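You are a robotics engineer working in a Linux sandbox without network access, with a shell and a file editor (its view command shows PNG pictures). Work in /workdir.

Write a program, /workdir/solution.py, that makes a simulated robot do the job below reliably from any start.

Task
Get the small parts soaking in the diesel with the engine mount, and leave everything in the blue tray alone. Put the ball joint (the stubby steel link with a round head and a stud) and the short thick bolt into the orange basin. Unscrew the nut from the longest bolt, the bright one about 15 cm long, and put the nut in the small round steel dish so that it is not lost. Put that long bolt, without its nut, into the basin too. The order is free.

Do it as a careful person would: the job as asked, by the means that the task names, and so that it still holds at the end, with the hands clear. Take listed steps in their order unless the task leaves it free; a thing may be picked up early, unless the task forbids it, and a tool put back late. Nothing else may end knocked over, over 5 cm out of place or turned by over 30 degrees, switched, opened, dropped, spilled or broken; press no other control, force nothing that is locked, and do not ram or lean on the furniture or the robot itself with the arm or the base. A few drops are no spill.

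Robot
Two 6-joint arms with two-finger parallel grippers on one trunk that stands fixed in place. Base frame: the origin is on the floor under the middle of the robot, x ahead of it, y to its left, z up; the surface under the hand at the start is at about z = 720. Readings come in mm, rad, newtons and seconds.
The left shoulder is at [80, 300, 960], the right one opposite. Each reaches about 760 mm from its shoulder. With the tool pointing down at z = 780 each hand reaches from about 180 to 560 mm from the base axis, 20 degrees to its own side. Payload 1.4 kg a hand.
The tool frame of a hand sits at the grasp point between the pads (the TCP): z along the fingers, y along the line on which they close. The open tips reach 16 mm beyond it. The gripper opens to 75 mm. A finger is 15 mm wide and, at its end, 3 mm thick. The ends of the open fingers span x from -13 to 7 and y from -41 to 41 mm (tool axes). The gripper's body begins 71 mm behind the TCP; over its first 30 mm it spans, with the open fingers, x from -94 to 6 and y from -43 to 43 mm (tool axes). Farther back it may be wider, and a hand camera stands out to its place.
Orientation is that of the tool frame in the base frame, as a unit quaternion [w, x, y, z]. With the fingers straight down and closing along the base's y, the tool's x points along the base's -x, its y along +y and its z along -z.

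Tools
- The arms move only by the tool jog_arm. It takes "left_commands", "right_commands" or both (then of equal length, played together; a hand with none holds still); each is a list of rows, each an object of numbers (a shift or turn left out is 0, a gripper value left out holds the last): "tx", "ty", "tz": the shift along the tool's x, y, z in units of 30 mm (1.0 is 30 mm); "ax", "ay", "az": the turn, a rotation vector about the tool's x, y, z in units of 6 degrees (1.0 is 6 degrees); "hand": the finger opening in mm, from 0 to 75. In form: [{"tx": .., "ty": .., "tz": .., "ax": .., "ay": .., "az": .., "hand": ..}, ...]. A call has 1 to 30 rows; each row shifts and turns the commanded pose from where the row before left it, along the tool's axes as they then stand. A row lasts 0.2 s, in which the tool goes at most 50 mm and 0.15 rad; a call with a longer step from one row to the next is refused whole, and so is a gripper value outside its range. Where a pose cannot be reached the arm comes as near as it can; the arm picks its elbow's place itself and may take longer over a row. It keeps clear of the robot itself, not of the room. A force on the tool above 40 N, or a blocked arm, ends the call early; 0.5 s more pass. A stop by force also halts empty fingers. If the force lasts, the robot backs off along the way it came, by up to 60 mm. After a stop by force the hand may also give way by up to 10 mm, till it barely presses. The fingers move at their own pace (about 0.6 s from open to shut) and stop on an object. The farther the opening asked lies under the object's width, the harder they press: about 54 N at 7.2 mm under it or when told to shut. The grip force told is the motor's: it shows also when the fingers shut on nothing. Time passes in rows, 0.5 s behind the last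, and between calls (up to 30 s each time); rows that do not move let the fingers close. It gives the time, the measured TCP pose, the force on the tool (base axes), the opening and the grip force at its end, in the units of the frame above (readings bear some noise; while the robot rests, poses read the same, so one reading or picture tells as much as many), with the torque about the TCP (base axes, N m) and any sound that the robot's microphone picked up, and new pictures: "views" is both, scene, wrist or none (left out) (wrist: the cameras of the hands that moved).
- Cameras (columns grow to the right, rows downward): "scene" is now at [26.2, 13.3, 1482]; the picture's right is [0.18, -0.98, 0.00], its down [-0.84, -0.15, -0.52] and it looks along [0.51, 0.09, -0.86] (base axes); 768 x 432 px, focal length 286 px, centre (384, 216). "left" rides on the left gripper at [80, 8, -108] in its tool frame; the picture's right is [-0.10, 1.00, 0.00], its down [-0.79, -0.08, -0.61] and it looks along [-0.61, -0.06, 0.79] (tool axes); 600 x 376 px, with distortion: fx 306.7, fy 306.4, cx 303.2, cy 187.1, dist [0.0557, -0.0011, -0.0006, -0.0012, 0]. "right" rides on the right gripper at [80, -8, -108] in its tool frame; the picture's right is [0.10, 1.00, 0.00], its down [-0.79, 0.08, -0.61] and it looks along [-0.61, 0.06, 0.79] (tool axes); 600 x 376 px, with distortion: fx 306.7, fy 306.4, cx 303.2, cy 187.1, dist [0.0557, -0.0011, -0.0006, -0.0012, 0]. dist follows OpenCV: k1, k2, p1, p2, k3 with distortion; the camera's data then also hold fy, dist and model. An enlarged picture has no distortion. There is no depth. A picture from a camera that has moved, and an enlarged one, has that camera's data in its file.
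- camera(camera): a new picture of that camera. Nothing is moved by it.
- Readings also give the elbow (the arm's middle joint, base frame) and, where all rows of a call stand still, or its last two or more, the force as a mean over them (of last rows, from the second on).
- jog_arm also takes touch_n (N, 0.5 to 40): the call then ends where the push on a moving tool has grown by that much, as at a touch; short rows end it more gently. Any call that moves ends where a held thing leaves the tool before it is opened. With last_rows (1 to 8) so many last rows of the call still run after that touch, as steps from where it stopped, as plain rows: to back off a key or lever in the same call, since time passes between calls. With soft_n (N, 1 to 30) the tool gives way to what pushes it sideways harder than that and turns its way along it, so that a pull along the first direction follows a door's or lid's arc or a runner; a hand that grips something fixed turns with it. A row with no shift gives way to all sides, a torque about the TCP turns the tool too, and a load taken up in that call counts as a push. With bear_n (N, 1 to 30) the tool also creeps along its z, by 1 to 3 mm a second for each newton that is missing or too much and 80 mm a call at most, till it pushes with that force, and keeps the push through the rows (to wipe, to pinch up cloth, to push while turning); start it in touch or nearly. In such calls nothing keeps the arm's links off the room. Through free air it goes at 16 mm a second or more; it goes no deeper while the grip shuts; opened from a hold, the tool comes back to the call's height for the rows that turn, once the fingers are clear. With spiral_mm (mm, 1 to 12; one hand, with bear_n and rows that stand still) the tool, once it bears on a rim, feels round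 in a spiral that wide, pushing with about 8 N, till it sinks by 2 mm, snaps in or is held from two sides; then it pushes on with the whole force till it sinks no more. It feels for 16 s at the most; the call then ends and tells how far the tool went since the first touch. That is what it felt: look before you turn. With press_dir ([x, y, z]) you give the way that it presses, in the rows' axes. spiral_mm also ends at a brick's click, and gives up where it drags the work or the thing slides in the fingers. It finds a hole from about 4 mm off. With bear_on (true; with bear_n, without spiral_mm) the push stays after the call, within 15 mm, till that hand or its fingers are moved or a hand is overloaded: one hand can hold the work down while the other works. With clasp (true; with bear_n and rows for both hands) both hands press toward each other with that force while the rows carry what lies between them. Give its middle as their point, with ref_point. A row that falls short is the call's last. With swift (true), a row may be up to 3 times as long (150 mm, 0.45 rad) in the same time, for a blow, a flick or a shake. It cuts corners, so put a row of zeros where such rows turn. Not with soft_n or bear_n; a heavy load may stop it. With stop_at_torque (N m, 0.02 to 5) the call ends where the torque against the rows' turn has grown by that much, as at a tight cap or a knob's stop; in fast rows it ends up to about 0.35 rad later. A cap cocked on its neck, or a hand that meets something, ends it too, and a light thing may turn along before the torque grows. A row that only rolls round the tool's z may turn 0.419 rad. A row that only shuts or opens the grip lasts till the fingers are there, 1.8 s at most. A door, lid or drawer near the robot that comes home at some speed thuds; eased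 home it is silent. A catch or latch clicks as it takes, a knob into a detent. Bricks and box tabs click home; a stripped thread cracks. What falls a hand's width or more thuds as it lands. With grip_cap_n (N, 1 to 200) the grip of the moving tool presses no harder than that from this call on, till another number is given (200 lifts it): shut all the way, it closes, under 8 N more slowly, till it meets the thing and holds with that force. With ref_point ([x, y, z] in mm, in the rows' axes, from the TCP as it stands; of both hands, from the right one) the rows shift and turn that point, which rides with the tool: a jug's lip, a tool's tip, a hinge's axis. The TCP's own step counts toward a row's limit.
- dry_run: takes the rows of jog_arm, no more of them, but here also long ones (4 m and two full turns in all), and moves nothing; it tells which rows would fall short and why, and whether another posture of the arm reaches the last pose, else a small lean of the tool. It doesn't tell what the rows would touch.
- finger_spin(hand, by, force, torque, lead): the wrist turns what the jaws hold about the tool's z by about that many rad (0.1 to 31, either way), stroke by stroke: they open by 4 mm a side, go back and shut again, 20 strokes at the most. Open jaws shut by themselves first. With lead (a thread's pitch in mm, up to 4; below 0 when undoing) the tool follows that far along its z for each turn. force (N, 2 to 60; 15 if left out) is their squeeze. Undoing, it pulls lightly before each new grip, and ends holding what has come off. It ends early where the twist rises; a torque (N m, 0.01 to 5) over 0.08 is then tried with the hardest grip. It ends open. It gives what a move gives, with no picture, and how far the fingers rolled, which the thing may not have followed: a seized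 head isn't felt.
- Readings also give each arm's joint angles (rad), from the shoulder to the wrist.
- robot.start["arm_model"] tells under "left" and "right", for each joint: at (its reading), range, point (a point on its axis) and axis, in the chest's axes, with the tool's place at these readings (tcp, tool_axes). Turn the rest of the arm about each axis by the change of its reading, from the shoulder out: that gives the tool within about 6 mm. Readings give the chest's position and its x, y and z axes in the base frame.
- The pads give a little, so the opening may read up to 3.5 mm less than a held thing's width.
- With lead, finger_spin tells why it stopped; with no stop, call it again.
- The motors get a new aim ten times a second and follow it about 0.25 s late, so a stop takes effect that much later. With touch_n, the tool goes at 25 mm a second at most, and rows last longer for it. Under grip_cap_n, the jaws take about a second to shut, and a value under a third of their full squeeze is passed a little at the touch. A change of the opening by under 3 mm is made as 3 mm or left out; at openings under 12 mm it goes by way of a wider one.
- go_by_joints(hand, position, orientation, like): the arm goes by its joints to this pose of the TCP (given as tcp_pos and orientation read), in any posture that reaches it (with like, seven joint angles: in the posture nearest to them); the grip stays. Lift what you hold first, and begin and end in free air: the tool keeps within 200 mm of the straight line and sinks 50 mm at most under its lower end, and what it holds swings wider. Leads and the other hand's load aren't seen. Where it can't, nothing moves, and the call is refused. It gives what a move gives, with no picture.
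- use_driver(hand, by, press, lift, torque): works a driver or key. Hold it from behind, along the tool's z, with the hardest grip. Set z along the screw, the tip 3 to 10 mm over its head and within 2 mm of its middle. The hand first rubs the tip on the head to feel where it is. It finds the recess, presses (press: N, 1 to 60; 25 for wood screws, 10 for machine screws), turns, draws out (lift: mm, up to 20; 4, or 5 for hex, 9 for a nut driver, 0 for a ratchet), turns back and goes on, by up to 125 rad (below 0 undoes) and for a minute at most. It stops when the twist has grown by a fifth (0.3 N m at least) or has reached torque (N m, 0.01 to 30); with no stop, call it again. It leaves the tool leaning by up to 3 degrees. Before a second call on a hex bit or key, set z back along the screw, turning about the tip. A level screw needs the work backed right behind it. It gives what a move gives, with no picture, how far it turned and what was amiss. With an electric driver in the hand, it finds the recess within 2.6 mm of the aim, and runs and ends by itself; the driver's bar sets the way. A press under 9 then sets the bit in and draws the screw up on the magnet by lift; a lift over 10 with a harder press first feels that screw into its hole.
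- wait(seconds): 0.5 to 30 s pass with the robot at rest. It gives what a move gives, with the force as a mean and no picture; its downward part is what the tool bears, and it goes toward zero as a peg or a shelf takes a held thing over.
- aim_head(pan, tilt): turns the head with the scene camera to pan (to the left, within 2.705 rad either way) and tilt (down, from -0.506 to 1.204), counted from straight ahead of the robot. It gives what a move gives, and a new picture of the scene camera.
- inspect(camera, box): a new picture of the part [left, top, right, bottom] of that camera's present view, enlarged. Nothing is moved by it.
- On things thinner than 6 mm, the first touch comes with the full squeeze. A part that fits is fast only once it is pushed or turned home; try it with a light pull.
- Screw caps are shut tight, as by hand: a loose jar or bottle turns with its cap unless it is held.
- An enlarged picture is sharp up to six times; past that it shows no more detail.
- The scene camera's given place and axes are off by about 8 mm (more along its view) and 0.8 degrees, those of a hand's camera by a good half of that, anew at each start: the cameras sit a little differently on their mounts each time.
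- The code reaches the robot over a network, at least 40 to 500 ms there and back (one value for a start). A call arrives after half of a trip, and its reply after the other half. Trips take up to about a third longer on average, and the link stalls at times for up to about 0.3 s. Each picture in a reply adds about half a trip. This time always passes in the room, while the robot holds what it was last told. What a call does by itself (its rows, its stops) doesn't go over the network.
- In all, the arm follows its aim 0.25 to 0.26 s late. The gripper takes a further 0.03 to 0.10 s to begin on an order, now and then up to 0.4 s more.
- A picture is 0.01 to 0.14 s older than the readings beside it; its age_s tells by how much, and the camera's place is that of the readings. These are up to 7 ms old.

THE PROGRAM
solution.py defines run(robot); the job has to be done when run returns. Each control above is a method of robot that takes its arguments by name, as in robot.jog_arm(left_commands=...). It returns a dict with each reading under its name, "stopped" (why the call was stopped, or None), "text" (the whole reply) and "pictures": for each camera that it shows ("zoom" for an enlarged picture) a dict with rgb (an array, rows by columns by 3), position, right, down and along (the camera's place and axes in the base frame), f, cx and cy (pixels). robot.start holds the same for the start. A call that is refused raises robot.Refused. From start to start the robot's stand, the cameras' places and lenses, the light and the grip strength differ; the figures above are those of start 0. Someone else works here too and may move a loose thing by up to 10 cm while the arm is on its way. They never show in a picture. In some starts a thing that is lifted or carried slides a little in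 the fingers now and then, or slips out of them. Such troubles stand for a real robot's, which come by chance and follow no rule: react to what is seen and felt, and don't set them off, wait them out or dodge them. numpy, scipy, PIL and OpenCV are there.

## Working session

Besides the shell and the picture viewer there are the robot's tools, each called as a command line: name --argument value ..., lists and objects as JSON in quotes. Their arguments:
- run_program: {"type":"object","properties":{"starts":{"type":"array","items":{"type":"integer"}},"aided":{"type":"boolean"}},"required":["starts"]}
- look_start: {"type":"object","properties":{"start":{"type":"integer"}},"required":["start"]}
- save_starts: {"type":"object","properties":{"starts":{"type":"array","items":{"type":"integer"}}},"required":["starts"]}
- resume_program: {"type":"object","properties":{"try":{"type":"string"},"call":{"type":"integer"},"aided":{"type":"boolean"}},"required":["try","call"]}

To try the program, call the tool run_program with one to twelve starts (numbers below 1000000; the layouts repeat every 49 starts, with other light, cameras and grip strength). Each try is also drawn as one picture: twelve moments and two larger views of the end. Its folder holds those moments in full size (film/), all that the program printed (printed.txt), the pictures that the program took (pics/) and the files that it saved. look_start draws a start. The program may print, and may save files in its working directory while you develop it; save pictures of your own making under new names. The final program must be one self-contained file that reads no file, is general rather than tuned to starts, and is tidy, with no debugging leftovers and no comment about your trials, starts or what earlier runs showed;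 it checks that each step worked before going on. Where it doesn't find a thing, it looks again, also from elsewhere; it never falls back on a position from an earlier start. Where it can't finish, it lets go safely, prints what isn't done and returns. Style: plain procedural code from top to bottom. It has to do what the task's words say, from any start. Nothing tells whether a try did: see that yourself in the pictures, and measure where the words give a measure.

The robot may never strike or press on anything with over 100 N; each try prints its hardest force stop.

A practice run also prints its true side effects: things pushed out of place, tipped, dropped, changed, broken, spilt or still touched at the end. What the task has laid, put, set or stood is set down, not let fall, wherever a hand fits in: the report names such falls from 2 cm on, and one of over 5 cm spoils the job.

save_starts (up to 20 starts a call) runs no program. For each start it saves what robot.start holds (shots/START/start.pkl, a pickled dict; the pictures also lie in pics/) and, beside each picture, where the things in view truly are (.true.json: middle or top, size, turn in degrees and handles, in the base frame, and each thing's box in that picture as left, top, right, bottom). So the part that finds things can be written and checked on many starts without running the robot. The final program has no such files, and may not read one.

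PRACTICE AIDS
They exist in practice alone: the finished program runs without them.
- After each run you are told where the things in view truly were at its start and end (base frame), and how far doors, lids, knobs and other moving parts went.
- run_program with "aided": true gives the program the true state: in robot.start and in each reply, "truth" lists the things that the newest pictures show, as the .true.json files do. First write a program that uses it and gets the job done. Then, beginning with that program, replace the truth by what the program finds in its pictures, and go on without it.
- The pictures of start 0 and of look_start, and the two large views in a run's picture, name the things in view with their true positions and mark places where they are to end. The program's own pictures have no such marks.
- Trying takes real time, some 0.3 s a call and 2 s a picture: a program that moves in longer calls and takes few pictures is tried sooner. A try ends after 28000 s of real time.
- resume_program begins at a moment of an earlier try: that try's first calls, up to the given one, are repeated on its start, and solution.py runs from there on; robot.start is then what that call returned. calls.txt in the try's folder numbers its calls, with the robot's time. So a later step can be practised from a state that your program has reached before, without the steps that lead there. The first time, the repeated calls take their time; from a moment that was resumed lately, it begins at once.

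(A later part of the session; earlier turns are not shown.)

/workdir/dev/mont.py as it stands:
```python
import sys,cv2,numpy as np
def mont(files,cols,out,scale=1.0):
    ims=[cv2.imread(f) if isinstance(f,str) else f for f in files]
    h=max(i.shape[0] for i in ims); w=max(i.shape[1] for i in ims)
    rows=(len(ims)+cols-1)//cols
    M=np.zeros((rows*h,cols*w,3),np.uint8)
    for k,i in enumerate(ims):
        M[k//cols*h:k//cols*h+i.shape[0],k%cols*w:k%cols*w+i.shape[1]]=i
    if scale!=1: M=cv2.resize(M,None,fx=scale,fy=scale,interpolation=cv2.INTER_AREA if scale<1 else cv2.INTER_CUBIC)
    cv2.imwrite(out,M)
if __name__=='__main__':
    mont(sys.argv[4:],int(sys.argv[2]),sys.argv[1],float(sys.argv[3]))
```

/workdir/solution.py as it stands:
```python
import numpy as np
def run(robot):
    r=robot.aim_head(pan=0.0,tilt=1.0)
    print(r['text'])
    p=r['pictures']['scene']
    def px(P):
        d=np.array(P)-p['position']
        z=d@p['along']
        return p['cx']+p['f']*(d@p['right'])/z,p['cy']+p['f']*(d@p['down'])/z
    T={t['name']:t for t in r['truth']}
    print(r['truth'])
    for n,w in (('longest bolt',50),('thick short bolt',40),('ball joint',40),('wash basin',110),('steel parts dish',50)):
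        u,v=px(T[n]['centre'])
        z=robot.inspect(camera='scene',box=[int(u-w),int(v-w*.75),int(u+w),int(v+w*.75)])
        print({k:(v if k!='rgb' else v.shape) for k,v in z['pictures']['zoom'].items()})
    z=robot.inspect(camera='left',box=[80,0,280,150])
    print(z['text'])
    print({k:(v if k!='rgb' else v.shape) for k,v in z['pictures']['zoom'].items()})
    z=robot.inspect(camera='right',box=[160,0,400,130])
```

View /tmp/m.png

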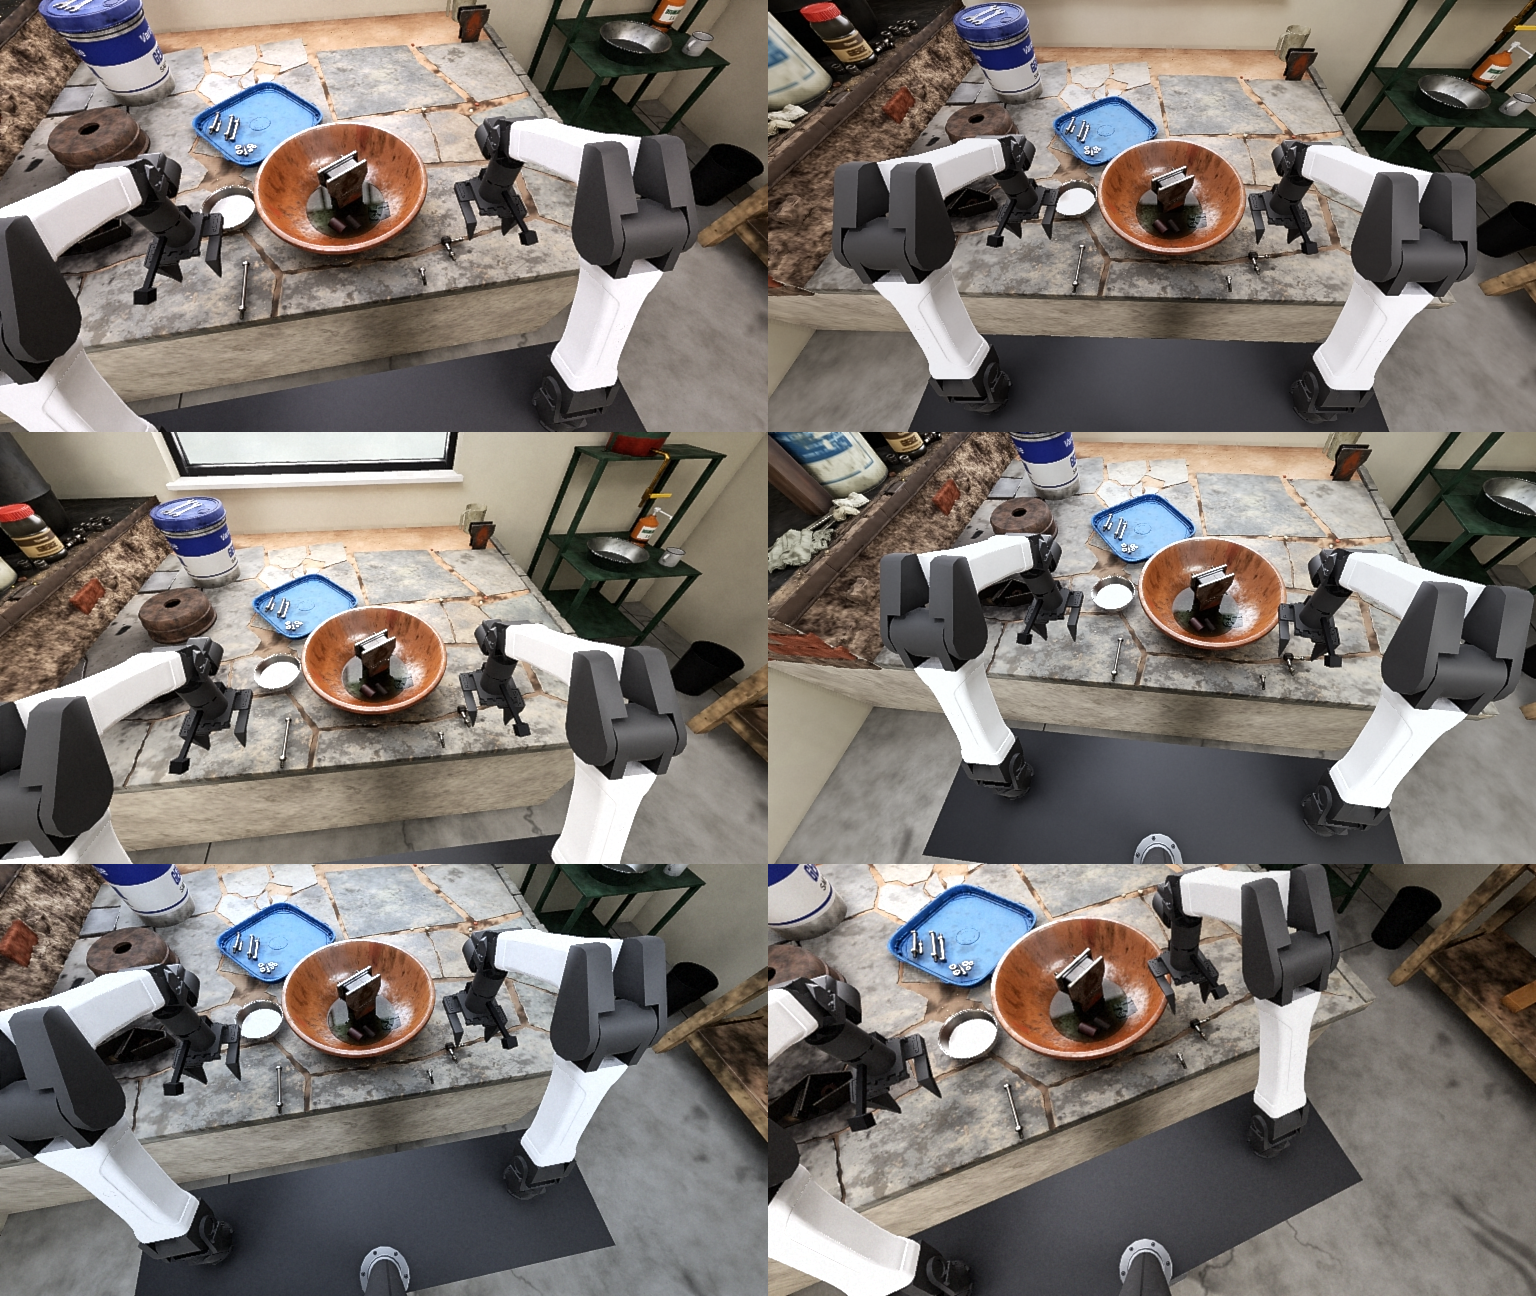

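run_program --starts '[0]' --aided true

```text
start 0: the program ran to its end; ended at 2 s after 8 calls; force stops 0; side effects: none; picture: runs/004_start0/film.png
truly, at the start (base frame, mm): ball joint middle [406.0, -353.0, 730.0], turned -90.0 degrees; wash basin middle [590.0, -100.0, 789.0], turned -90.0 degrees; thick short bolt middle [339.0, -270.0, 727.0], turned -90.0 degrees; longest bolt middle [377.0, 170.0, 728.0], turned -90.0 degrees; ball stud middle [429.0, -384.0, 732.0], turned to -0.0 degrees (shut 0.0, open 22.0); wash rag middle [549.0, -191.0, 733.0], its own corners [[520.0, -219.0, 750.0], [582.0, -220.0, 740.0], [579.0, -161.0, 724.0], [518.0, -160.0, 729.0]], 96% lying open; steel parts dish middle [620.0, 220.0, 741.0], turned -90.0 degrees; emery paper middle [528.0, -73.0, 734.0], its own corners [[520.0, -102.0, 724.0], [559.0, -70.0, 724.0], [533.0, -43.0, 724.0], [495.0, -76.0, 730.0]], 83% lying open; engine mount middle [637.0, -97.0, 793.0], turned 120.0 degrees; stud nut middle [630.0, -60.0, 832.0], turned 120.0 degrees; mount bracket middle [600.0, 596.0, 745.0], turned -90.0 degrees
truly, at the end (base frame, mm): ball joint middle [406.0, -353.0, 730.0], turned -90.0 degrees; wash basin middle [590.0, -100.0, 789.0], turned -90.0 degrees; thick short bolt middle [339.0, -270.0, 727.0], turned -90.0 degrees; longest bolt middle [377.0, 170.0, 728.0], turned -90.0 degrees; ball stud middle [429.0, -384.0, 732.0], turned to -0.0 degrees (shut 0.0, open 22.0); wash rag middle [549.0, -191.0, 733.0], its own corners [[520.0, -219.0, 750.0], [582.0, -220.0, 740.0], [579.0, -161.0, 724.0], [518.0, -160.0, 729.0]], 96% lying open; steel parts dish middle [620.0, 220.0, 741.0], turned -90.0 degrees; emery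 paper middle [528.0, -73.0, 734.0], its own corners [[520.0, -102.0, 724.0], [559.0, -70.0, 724.0], [533.0, -43.0, 724.0], [495.0, -76.0, 730.0]], 83% lying open; engine mount middle [637.0, -97.0, 793.0], turned 120.0 degrees; stud nut middle [630.0, -60.0, 832.0], turned 120.0 degrees; mount bracket middle [600.0, 596.0, 745.0], turned -90.0 degrees
truly, parts that move: ball stud turns from 0 (shut) to 22 (open) degrees: -0 at the start, -0 to -0 on the way, -0 at the end
 [150.0, 146.0, 42.0], 'yaw': -90.0, 'tilt': 0, 'foot_top_z': [720.0, 762.0]}, {'name': 'emery paper', 'centre': [528.0, -73.0, 734.0], 'corners': [[559.0, -70.0, 724.0], [533.0, -43.0, 724.0], [495.0, -76.0, 730.0], [520.0, -102.0, 724.0]], 'top_z': 741.0, 'own_corners': [[520.0, -102.0, 724.0], [559.0, -70.0, 724.0], [533.0, -43.0, 724.0], [495.0, -76.0, 730.0]], 'lies_open': 0.83}, {'name': 'engine mount', 'centre': [637.0, -97.0, 793.0], 'size': [128.0, 138.0, 84.0], 'yaw': 120.0, 'tilt': 90, 'foot_top_z': [724.0, 862.0]}, {'name': 'stud nut', 'centre': [630.0, -60.0, 832.0], 'size': [20.0, 17.0, 8.0], 'yaw': 120.0, 'tilt': 90, 'foot_top_z': [823.0, 840.0]}, {'name': 'mount bracket', 'centre': [600.0, 596.0, 745.0], 'size': [219.0, 93.0, 50.0], 'yaw': -90.0, 'tilt': 0, 'foot_top_z': [720.0, 770.0]}]
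{'position': array([2.9200e+01, 2.0000e-01, 1.4838e+03]), 'right': array([ 0.0015, -1.    ,  0.    ]), 'down': array([-0.8422, -0.0013, -0.5392]), 'along': array([ 5.392e-01,  8.000e-04, -8.422e-01]), 'f': 1644.5, 'cx': 723.8, 'cy': -11.5, 'age_s': 0.046, 'rgb': (432, 768, 3)}
{'position': array([2.9200e+01, 2.0000e-01, 1.4838e+03]), 'right': array([ 0.0015, -1.    ,  0.    ]), 'down': array([-0.8422, -0.0013, -0.5392]), 'along': array([ 5.392e-01,  8.000e-04, -8.422e-01]), 'f': 2055.6, 'cx': -307.2, 'cy': -158.4, 'age_s': 0.043, 'rgb': (432, 768, 3)}
{'position': array([2.9200e+01, 2.0000e-01, 1.4838e+03]), 'right': array([ 0.0015, -1.    ,  0.    ]), 'down': array([-0.8422, -0.0013, -0.5392]), 'along': array([ 5.392e-01,  8.000e-04, -8.422e-01]), 'f': 2055.6, 'cx': -480.0, 'cy': 0.0, 'age_s': 0.03, 'rgb': (432, 768, 3)}
{'position': array([2.9200e+01, 2.0000e-01, 1.4838e+03]), 'right': array([ 0.0015, -1.    ,  0.    ]), 'down': array([-0.8422, -0.0013, -0.5392]), 'along': array([ 5.392e-01,  8.000e-04, -8.422e-01]), 'f': 747.5, 'cx': 300.2, 'cy': 298.5, 'age_s': 0.037, 'rgb': (432, 768, 3)}
{'position': array([2.9200e+01, 2.0000e-01, 1.4838e+03]), 'right': array([ 0.0015, -1.    ,  0.    ]), 'down': array([-0.8422, -0.0013, -0.5392]), 'along': array([ 5.392e-01,  8.000e-04, -8.422e-01]), 'f': 1644.5, 'cx': 769.9, 'cy': 385.9, 'age_s': 0.044, 'rgb': (432, 768, 3)}
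2.55 times; it has an f, cx and cy of its own
{'position': array([315.9, 310. , 999.2]), 'right': array([0.0974, 0.9952, 0.0059]), 'down': array([ 0.7946, -0.0813,  0.6018]), 'along': array([ 0.5994, -0.0538, -0.7987]), 'f': 783.4, 'cx': 605.3, 'cy': 468.2, 'age_s': 0.044, 'rgb': (377, 600, 3)}
```

```bash
cd /workdir; ls -R runs/004_start0; cat runs/004_start0/calls.txt; head -c 1500 runs/004_start0/printed.txt; python3 dev/mont.py /tmp/m.png 2 1 runs/004_start0/pics/*zoom*.png
```

```text
runs/004_start0:
calls.txt
film
film.png
pics
printed.txt
solution.py

runs/004_start0/film:
00_0s.png
01_0s.png
02_0s.png
03_1s.png
04_1s.png
05_1s.png
06_1s.png
07_1s.png
08_1s.png
09_2s.png
10_2s.png
11_2s.png

runs/004_start0/pics:
000_left.json
000_left.png
000_right.json
000_right.png
000_scene.json
000_scene.png
001_scene.json
001_scene.png
002_zoom.json
002_zoom.png
003_zoom.json
003_zoom.png
004_zoom.json
004_zoom.png
005_zoom.json
005_zoom.png
006_zoom.json
006_zoom.png
007_zoom.json
007_zoom.png
008_zoom.json
008_zoom.png
1 1.2 s aim_head
2 1.3 s inspect
3 1.4 s inspect
4 1.6 s inspect
5 1.7 s inspect
6 1.8 s inspect
7 2.0 s inspect
8 2.1 s inspect
clock: 1.2
left_tcp_pos: [393.8, 303.5, 890.5]
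left_orientation: [-0.006, 0.0, 1.0, 0.003]
left_wrist_force: [1.1, 0.2, -0.4]
left_wrist_torque: [0.01, -0.01, 0.0]
left_gripper_width: 74.9
left_gripper_force: 0.0
left_joint angles: [-0.005, 0.461, 0.0, 1.616, 1.077, 1.578, -0.005]
left_elbow: [197.1, 301.0, 1195.8]
right_tcp_pos: [397.4, -300.4, 884.6]
right_orientation: [0.002, -0.002, 1.0, 0.002]
right_wrist_force: [-0.2, -0.6, 0.1]
right_wrist_torque: [-0.02, 0.0, 0.03]
right_gripper_width: 74.9
right_gripper_force: 0.0
right_joint angles: [-0.002, 0.466, 0.0, 1.63, 1.044, 1.567, -0.005]
right_elbow: [199.0, -300.0, 1196.1]
chest position: [0.1, -0.1, 959.9]
chest axes: [[1.0, 0.0, 0.0], [0.0, 1.0, 0.0], [0.0, 0.0, 1.0]]
head pan, tilt: [0.002, 1.002]
[{'name': 'ball joint', 'centre': [406.0, -353.0, 730.0], 'size': [28.0, 71.0, 24.0], 'yaw': -90.0, 'tilt': 5, 'foot_top_z': [715.0, 745.0]}, {'name': 'wash basin', 'centre': [590.0, -100.0, 789.0], 'size': [445.0, 445.0, 138.0], 'yaw': -90.0, 'tilt': 0, 'foot_top_z': [720.0, 858.0]}, {'name': 'thick short bolt', 'centre': [339.0, -270.0, 727.0], 'size': [20.0, 17.0, 42.0], 'yaw': -90.0, 'tilt': 96, 'foot_top_z': [716.0, 738.0]}, {'name': 'longest bolt', 'centre': [377.0, 170.0, 728.0], 'size': [20.0, 17.0, 146.0], 'yaw': -90.0, 'tilt': 90, 'foot_top_z': [720.0, 737.0]}, {'name': 'ball stud', 'centre': [429.0, -384.0, 732.0], 'moves': 'turns', 'axis': [-0.09, 0.0, 1.0], 'pivot': [429.0, -350.0, 732.0], 'now': -0.0, 'shut_open
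```

View /tmp/m.png

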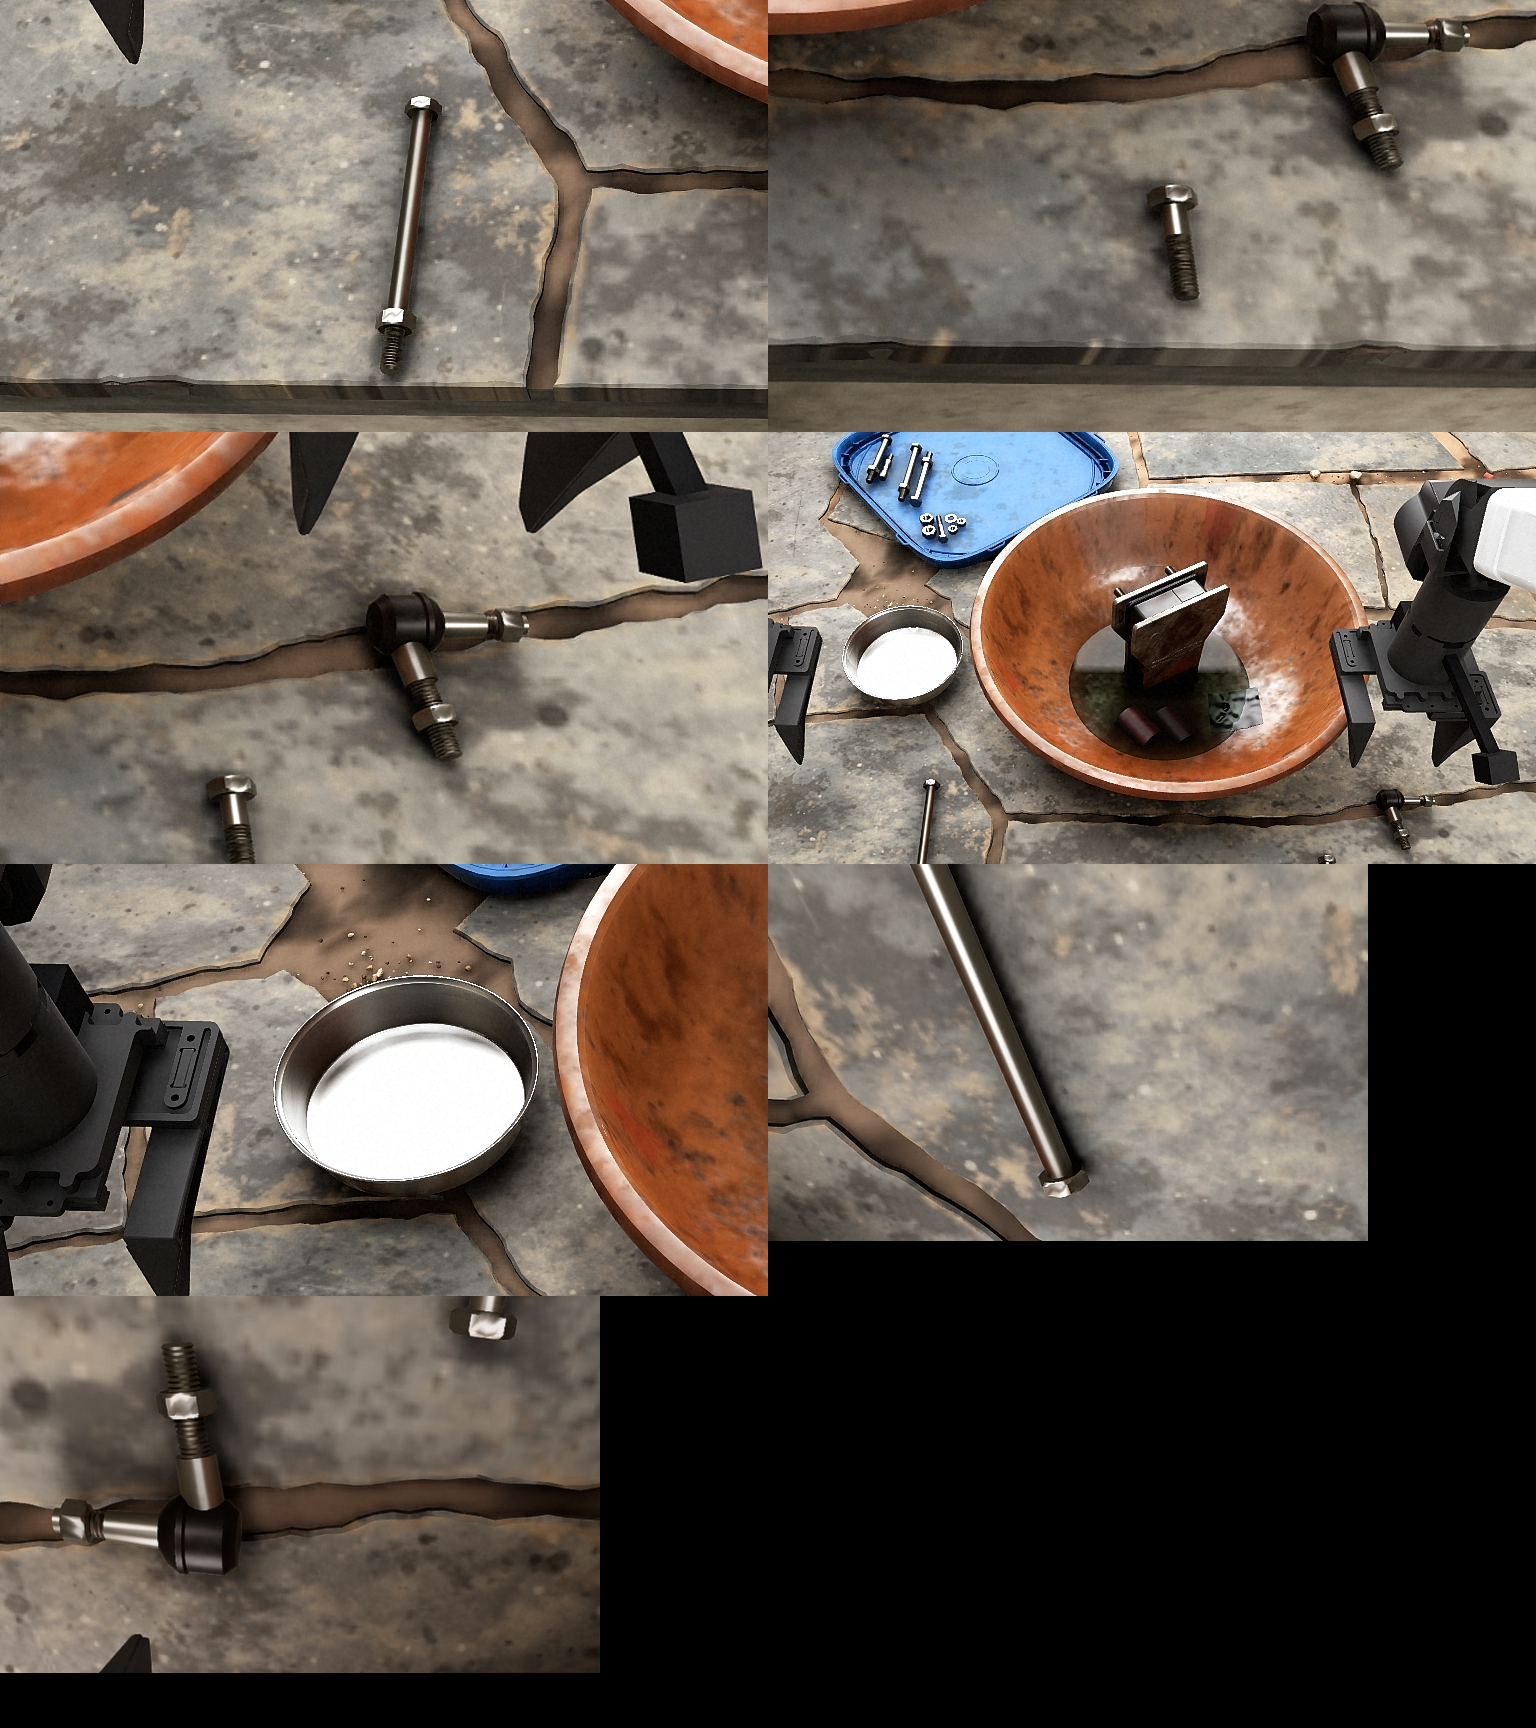

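View /workdir/runs/004_start0/film.png

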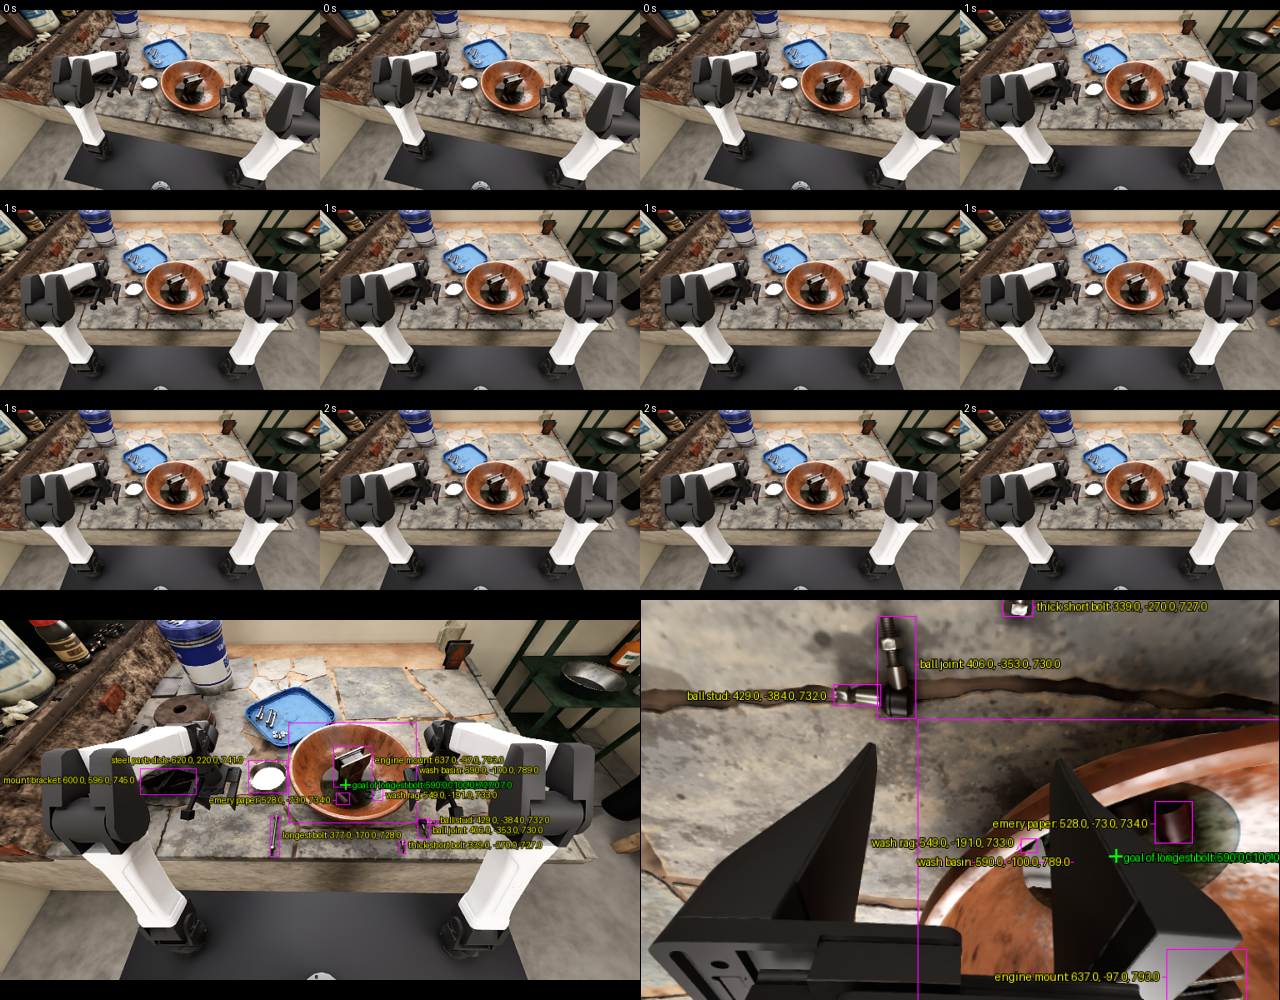

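```bash
cd /workdir; cat > dev/lib0.py <<'E'
import time, pickle
import numpy as np, cv2
from scipy.spatial.transform import Rotation as Rot
np.set_printoptions(precision=2, suppress=True, linewidth=160)
DOWN=np.array([[-1.,0,0],[0,1,0],[0,0,-1]])
def rv(v): return Rot.from_rotvec(v).as_matrix()
def Rz(d): return rv([0,0,np.radians(d)])
def Ry(d): return rv([0,np.radians(d),0])
def Rx(d): return rv([np.radians(d),0,0])
def logR(R): return Rot.from_matrix(R).as_rotvec()
def pose(r,h):
    w,x,y,z=r[h+'_orientation']
    return np.array(r[h+'_tcp_pos'],float),Rot.from_quat([x,y,z,w]).as_matrix()
def quat(R):
    x,y,z,w=Rot.from_matrix(R).as_quat(); return [w,x,y,z]
def fk(model,q,chest=np.array([0,0,960.])):
    R=np.eye(3); t=np.zeros(3); ax=[];pt=[]
    for i in range(7):
        a=np.array(model['axis'][i]); p=np.array(model['point'][i])
        ax.append(R@a); pt.append(R@p+t+chest)
        if i==2: continue
        Ri=rv(a/np.linalg.norm(a)*(q[i]-model['at'][i]))
        t=t+R@(p-Ri@p); R=R@Ri
    return R@np.array(model['tcp'])+t+chest, R@np.array(model['tool_axes']).T, np.array(ax),np.array(pt)
def ik(model,p,R,q0,it=60):
    q=np.array(q0,float); rg=np.array(model['range'])
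    for _ in range(it):
        p1,R1,ax,pt=fk(model,q)
        e=np.r_[p-p1,200*logR(R@R1.T)]
        if np.linalg.norm(e)<0.1: break
        J=np.vstack([np.cross(ax,p1-pt).T,200*ax.T])
        dq=J.T@np.linalg.solve(J@J.T+25*np.eye(6),e)
        dq*=min(1,0.4/max(1e-9,np.abs(dq).max()))
        q=np.clip(q+dq,rg[:,0],rg[:,1])
    return q,np.linalg.norm(e)
def rows_to(p0,R0,p1,R1,step=30,astep=0.12,hand=None):
    w=logR(R0.T@R1)
    n=max(1,int(np.ceil(np.linalg.norm(p1-p0)/step)),int(np.ceil(np.linalg.norm(w)/astep)))
    rows=[]
    for k in range(n):
        R=R0@rv(w*k/n); d=R.T@(p1-p0)/n/30; a=np.degrees(w/n)/6
        row=dict(tx=d[0],ty=d[1],tz=d[2],ax=a[0],ay=a[1],az=a[2])
        if hand is not None: row['hand']=hand
        rows.append({k:float(v) for k,v in row.items()})
    return rows
class Bot:
    def __init__(s,robot):
        s.robot=robot; s.r=robot.start; s.cmd={h:pose(s.r,h) for h in('left','right')}; s.log=[]
    def jog(s,h,rows,**kw):
        for i in range(0,len(rows),30):
            s.r=s.robot.jog_arm(**{h+'_commands':rows[i:i+30]},**kw)
            if s.r['stopped']: print('STOP',s.r['stopped']); break
        return s.r
    def move(s,h,p,R,fix=0,quiet=False,**kw):
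        p=np.array(p,float)
        a={k:kw.pop(k) for k in ('step','astep','hand') if k in kw}
        s.jog(h,rows_to(*s.cmd[h],p,R,**a),**kw); s.cmd[h]=(p,R)
        pm,Rm=pose(s.r,h)
        if not quiet: print(h,'t',s.r['clock'],'to',p,'err',pm-p,np.degrees(logR(Rm@R.T)),'F',s.r[h+'_wrist_force'],'w',s.r[h+'_gripper_width'])
        return s.r
    def snap(s,cam,tag,box=None):
        r=s.robot.camera(camera=cam) if box is None else s.robot.inspect(camera=cam,box=[int(b) for b in box])
        pic=r['pictures'][cam if box is None else 'zoom']
        s.log.append(dict(tag=tag,cam=cam,pic=pic,r={k:v for k,v in s.r.items() if k!='pictures'},truth=r.get('truth')))
        return pic
    def save(s):
        pickle.dump(s.log,open('log.pkl','wb'))
def px(p,P):
    d=np.array(P,float)-p['position']; z=d@p['along']
    return np.stack([p['cx']+p['f']*(d@p['right'])/z,p['cy']+p['f']*(d@p['down'])/z],-1)
E
cat > dev/e1.py <<'E'
def run(robot):
    b=Bot(robot)
    r=robot.aim_head(pan=0.0,tilt=1.0); sc=r['pictures']['scene']
    def zoom(P,tag,w=64):
        u,v=px(sc,P); b.snap('scene',tag,[u-w,v-w*9/16,u+w,v+w*9/16])
    T={t['name']:t for t in r['truth']}
    zoom(T['wash basin']['centre'],'basin',130)
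    zoom(np.array(T['wash basin']['centre'])-[0,0,40],'basin',75)
    for w in (75,40,20,0):
        b.jog('left',[{'hand':w}]*4); b.snap('left',f'w{w}')
    b.jog('left',[{'hand':75}]*4)
    # left hand horizontal, pointing to -y
    Rl=Rx(-90)@DOWN
    print(Rl)
    b.move('left',[350,200,930],DOWN)
    b.move('left',[350,80,930],Rl)
    print(b.r['text'])
    zoom(pose(b.r,'left')[0]+[0,70,0],'hor',100)
    Rr=Rx(90)@DOWN
    b.move('right',[350,-200,930],DOWN)
    b.move('right',[350,-80,930],Rr)
    print(b.r['text'])
    b.snap('left','face');b.snap('right','face');b.snap('scene','face')
    b.move('left',[350,80,930],Rl@Rz(90))
    zoom(pose(b.r,'left')[0]+[0,70,0],'hor90',100)
    b.snap('right','face90')
    b.move('left',[350,80,930],Rl)
    b.move('left',[350,80,930],Rl@Rz(-90))
    zoom(pose(b.r,'left')[0]+[0,70,0],'hor-90',100)
    b.snap('right','face-90')
    b.jog('left',[{'hand':10}]*4)
    zoom(pose(b.r,'left')[0]+[0,70,0],'hor-90 shut',100)
    b.save()
E
cat dev/lib0.py dev/e1.py > solution.py
python3 - <<'E'
import sys; sys.path.insert(0,'/workdir/dev')
from lib0 import *
s=pickle.load(open('/workdir/shots/0/start.pkl','rb'))
for h,sg in(('left',1),('right',-1)):
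    m=s['arm_model'][h]
    print(fk(m,m['at'])[:2])
    Rl=Rx(-90*sg)@DOWN
    for R in (Rl,Rl@Rz(90),Rl@Rz(-90)):
        print(ik(m,np.array([350,80*sg,930.]),R,m['at']))
E
```

```text
(array([394. , 303.1, 890.5]), array([[-1.  ,  0.  , -0.01],
       [ 0.  ,  1.  ,  0.01],
       [ 0.01,  0.01, -1.  ]]))
(array([ 0.16,  0.66,  0.  ,  2.39, -1.48,  0.16,  1.57]), np.float64(0.004593752335499704))
(array([ 0.18,  0.38,  0.  ,  2.58, -1.39,  0.18,  0.  ]), np.float64(0.009579973811695446))
(array([ 0.17,  0.9 ,  0.  ,  2.48, -1.54,  0.15,  2.06]), np.float64(174.89664391909022))
(array([ 397.4, -300.3,  884.6]), array([[-1., -0.,  0.],
       [-0.,  1.,  0.],
       [-0.,  0., -1.]]))
(array([ 0.16,  0.66,  0.  ,  2.39, -1.48,  0.16,  1.57]), np.float64(0.09019855763199962))
(array([ 0.17,  0.9 ,  0.  ,  2.48, -1.54,  0.15,  2.06]), np.float64(174.82357903528265))
(array([ 0.18,  0.38,  0.  ,  2.58, -1.39,  0.18, -0.  ]), np.float64(0.007812494011422915))
```

```bash
cd /workdir; cat > dev/e1.py <<'E'
def run(robot):
    b=Bot(robot)
    r=robot.aim_head(pan=0.0,tilt=1.0); sc=r['pictures']['scene']
    def zoom(P,tag,w=64):
        u,v=px(sc,P); b.snap('scene',tag,[u-w,v-w*9/16,u+w,v+w*9/16])
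    T={t['name']:t for t in r['truth']}
    zoom(T['wash basin']['centre'],'basin',130)
    zoom(np.array(T['wash basin']['centre'])-[0,0,40],'basin',75)
    for w in (75,40,20,0):
        b.jog('left',[{'hand':w}]*4); b.snap('left',f'w{w}')
    b.jog('left',[{'hand':75}]*4)
    Rl=Rz(-55)@Ry(-80)@DOWN
    print(Rl)
    b.move('left',[400,250,980],DOWN)
    b.move('left',[450,80,980],Rl)
    print(b.r['text'])
    zoom(pose(b.r,'left')[0]-60*Rl[:,2],'hor',130)
    Rr=Rz(55)@Ry(-80)@DOWN
    b.move('right',[400,-250,980],DOWN)
    b.move('right',[380,-80,980],Rr)
    print(b.r['text'])
    b.snap('left','face');b.snap('right','face');b.snap('scene','face')
    b.move('left',[450,80,980],Rl@Rz(90))
    zoom(pose(b.r,'left')[0]-60*Rl[:,2],'hor90',130)
    b.snap('right','face90')
    b.move('left',[450,80,980],Rl)
    b.move('left',[450,80,980],Rl@Rz(-90))
    zoom(pose(b.r,'left')[0]-60*Rl[:,2],'hor-90',130)
    b.snap('right','face-90')
    b.jog('left',[{'hand':10}]*4)
    zoom(pose(b.r,'left')[0]-60*Rl[:,2],'hor-90 shut',130)
    b.save()
E
cat dev/lib0.py dev/e1.py > solution.py
```

```text
(no output)
```

run_program --starts '[1]' --aided true

```text
start 1: the program ran to its end; ended at 35 s after 29 calls; force stops 0; side effects: none; picture: runs/005_start1/film.png
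truly, at the start (base frame, mm): ball joint middle [456.0, -253.0, 730.0], turned -90.0 degrees; wash basin middle [640.0, 0.0, 789.0], turned -90.0 degrees; thick short bolt middle [389.0, -170.0, 727.0], turned -90.0 degrees; longest bolt middle [427.0, 270.0, 728.0], turned -90.0 degrees; bolt nut middle [378.0, 270.0, 728.0], turned -90.0 degrees; ball stud middle [479.0, -284.0, 732.0], turned to -0.0 degrees (shut 0.0, open 22.0); steel parts dish middle [670.0, 320.0, 741.0], turned -90.0 degrees; wash rag middle [599.0, -91.0, 733.0], its own corners [[570.0, -119.0, 750.0], [632.0, -120.0, 740.0], [629.0, -61.0, 724.0], [568.0, -60.0, 729.0]], 96% lying open; emery paper middle [578.0, 27.0, 734.0], its own corners [[570.0, -2.0, 724.0], [609.0, 30.0, 724.0], [583.0, 57.0, 724.0], [545.0, 24.0, 730.0]], 83% lying open; engine mount middle [687.0, 3.0, 793.0], turned 120.0 degrees
truly, at the end (base frame, mm): ball joint middle [456.0, -253.0, 730.0], turned -90.0 degrees; wash basin middle [640.0, 0.0, 789.0], turned -90.0 degrees; thick short bolt middle [389.0, -170.0, 727.0], turned -90.0 degrees; longest bolt middle [427.0, 270.0, 728.0], turned -90.0 degrees; emery paper middle [578.0, 27.0, 734.0], its own corners [[570.0, -2.0, 724.0], [609.0, 30.0, 724.0], [583.0, 57.0, 724.0], [545.0, 24.0, 730.0]], 83% lying open; engine mount middle [687.0, 3.0, 793.0], turned 120.0 degrees; bolt nut middle [378.0, 270.0, 728.0], turned -90.0 degrees; wash rag middle [599.0, -91.0, 733.0], its own corners [[570.0, -119.0, 750.0], [632.0, -120.0, 740.0], [629.0, -61.0, 724.0], [568.0, -60.0, 729.0]], 96% lying open; steel parts dish middle [670.0, 320.0, 741.0], turned -90.0 degrees
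truly, parts that move: ball stud turns from 0 (shut) to 22 (open) degrees: -0 at the start, -0 to -0 on the way, -0 at the end
[[-0.1   0.82  0.56]
 [ 0.14  0.57 -0.81]
 [-0.98  0.   -0.17]]
left t 12.2 to [400. 250. 980.] err [-0.9  1.  -2.2] [ 0.11  0.46 -0.11] F [-3.5, -0.2, -1.6] w 75.0
left t 15.7 to [450.  80. 980.] err [2.5 2.8 4.7] [-0.17 -0.23  0.41] F [1.0, -1.2, 2.6] w 75.0
clock: 15.7
left_tcp_pos: [452.5, 82.8, 984.7]
left_orientation: [0.573, 0.351, 0.679, -0.295]
left_wrist_force: [1.0, -1.2, 2.6]
left_wrist_torque: [0.01, 0.12, 0.06]
left_gripper_width: 75.0
left_gripper_force: 0.2
left_joint angles: [0.29, 0.079, 0.0, 2.375, -0.668, 0.918, -0.133]
left_elbow: [99.0, 288.1, 1222.9]
right_tcp_pos: [396.6, -300.1, 884.3]
right_orientation: [-0.001, -0.004, 1.0, -0.003]
right_wrist_force: [0.0, 1.1, -0.1]
right_wrist_torque: [-0.01, -0.01, 0.0]
right_gripper_width: 75.0
right_gripper_force: 0.0
right_joint angles: [0.003, 0.468, 0.0, 1.628, 1.047, 1.576, -0.007]
right_elbow: [199.2, -299.9, 1196.0]
left joints allow a turn about the tool's z of: [1.92, -2.094]
chest position: [-0.1, -0.2, 959.9]
chest axes: [[1.0, 0.0, 0.0], [0.0, 1.0, 0.0], [0.0, 0.0, 1.0]]
head pan, tilt: [0.0, 1.002]
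right t 17.3 to [ 400. -250.  980.] err [-0.1 -2.9 -3.6] [0.   0.46 0.34] F [-6.0, -0.4, -4.3] w 75.0
right t 20.9 to [380. -80. 980.] err [ 2.1 -1.1  2.4] [ 0.16  0.13 -0.43] F [-3.1, -0.1, 2.2] w 75.0
clock: 20.9
left_tcp_pos: [452.0, 81.9, 983.9]
left_orientation: [0.572, 0.352, 0.679, -0.295]
left_wrist_force: [-0.4, -0.1, 2.3]
left_wrist_torque: [-0.01, 0.07, 0.01]
left_gripper_width: 75.0
left_gripper_force: 0.1
left_joint angles: [0.291, 0.08, 0.0, 2.377, -0.672, 0.918, -0.133]
left_elbow: [99.0, 288.1, 1222.9]
right_tcp_pos: [382.1, -81.1, 982.4]
right_orientation: [0.571, -0.35, 0.681, 0.296]
right_wrist_force: [-3.1, -0.1, 2.2]
right_wrist_torque: [-0.02, 0.14, -0.09]
right_gripper_width: 75.0
right_gripper_force: 0.1
right_joint angles: [0.375, -0.175, 0.0, 2.623, -0.674, 1.004, -0.108]
right_elbow: [36.1, -309.1, 1220.0]
right joints allow a turn about the tool's z of: [2.094, -1.92]
chest position: [-0.1, -0.2, 959.9]
chest axes: [[1.0, 0.0, 0.0], [0.0, 1.0, 0.0], [0.0, 0.0, 1.0]]
head pan, tilt: [0.0, 1.002]
left t 25.0 to [450.  80. 980.] err [ 1.4 -0.6  3.4] [-0.35  0.2   0.33] F [2.8, -0.4, 0.8] w 75.0
left t 28.9 to [450.  80. 980.] err [-1.5 -0.4  1.3] [ 0.18 -0.4   0.09] F [-3.7, 1.6, -1.0] w 75.0
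left t 32.3 to [450.  80. 980.] err [ 0.3 -1.   3. ] [ 0.01 -0.18  0.11] F [2.2, 0.5, 0.9] w 75.0
```

```bash
cd /workdir; cat > dev/show.py <<'E'
import sys,pickle,cv2,numpy as np
sys.path.insert(0,'/workdir/dev')
from mont import mont
def show(run,idx,cols=2,scale=1,out='/tmp/m.png'):
    L=pickle.load(open(f'{run}/log.pkl','rb'))
    ims=[]
    for i in idx:
        im=cv2.cvtColor(L[i]['pic']['rgb'],cv2.COLOR_RGB2BGR).copy()
        cv2.putText(im,f"{i} {L[i]['tag']}",(5,15),0,0.5,(0,255,255),1); ims.append(im)
    mont(ims,cols,out,scale)
if __name__=='__main__':
    import glob
    run=glob.glob(f'/workdir/runs/{int(sys.argv[1]):03d}_*')[0]
    if len(sys.argv)==2:
        print([(i,l['tag']) for i,l in enumerate(pickle.load(open(f'{run}/log.pkl','rb')))])
    else: show(run,eval(sys.argv[2]),int(sys.argv[3]) if len(sys.argv)>3 else 2,float(sys.argv[4]) if len(sys.argv)>4 else 1)
E
python3 dev/show.py 5;  python3 dev/show.py 5 "[6,10,12,14,7,8,11,13]"
```

```text
[(0, 'basin'), (1, 'basin'), (2, 'w75'), (3, 'w40'), (4, 'w20'), (5, 'w0'), (6, 'hor'), (7, 'face'), (8, 'face'), (9, 'face'), (10, 'hor90'), (11, 'face90'), (12, 'hor-90'), (13, 'face-90'), (14, 'hor-90 shut')]
```

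View /tmp/m.png

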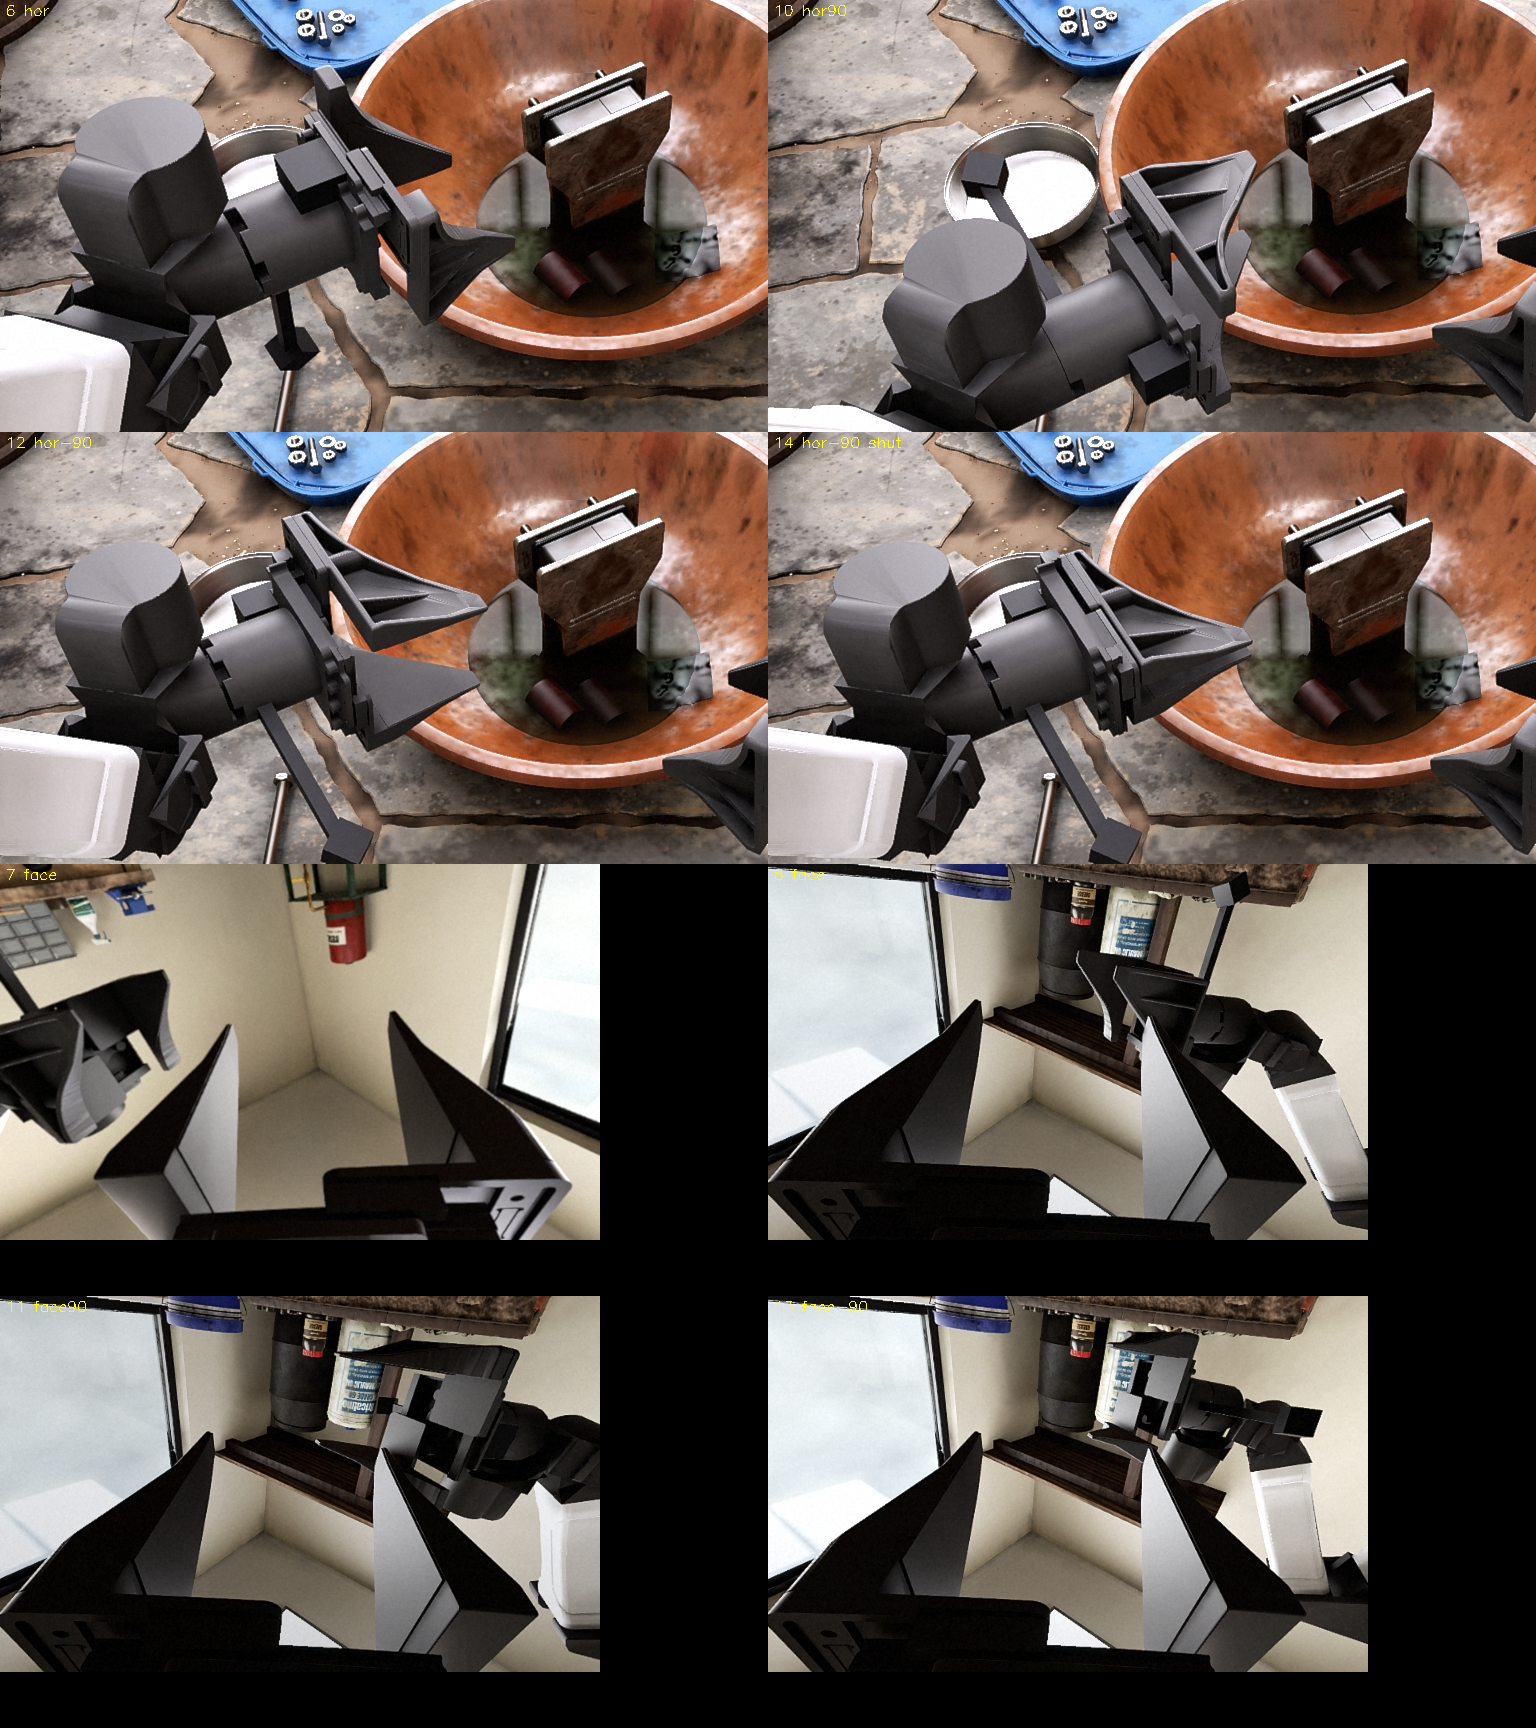

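```bash
cd /workdir; python3 dev/show.py 5 "[0,1,2,3,4,5]"
```

```text
(no output)
```

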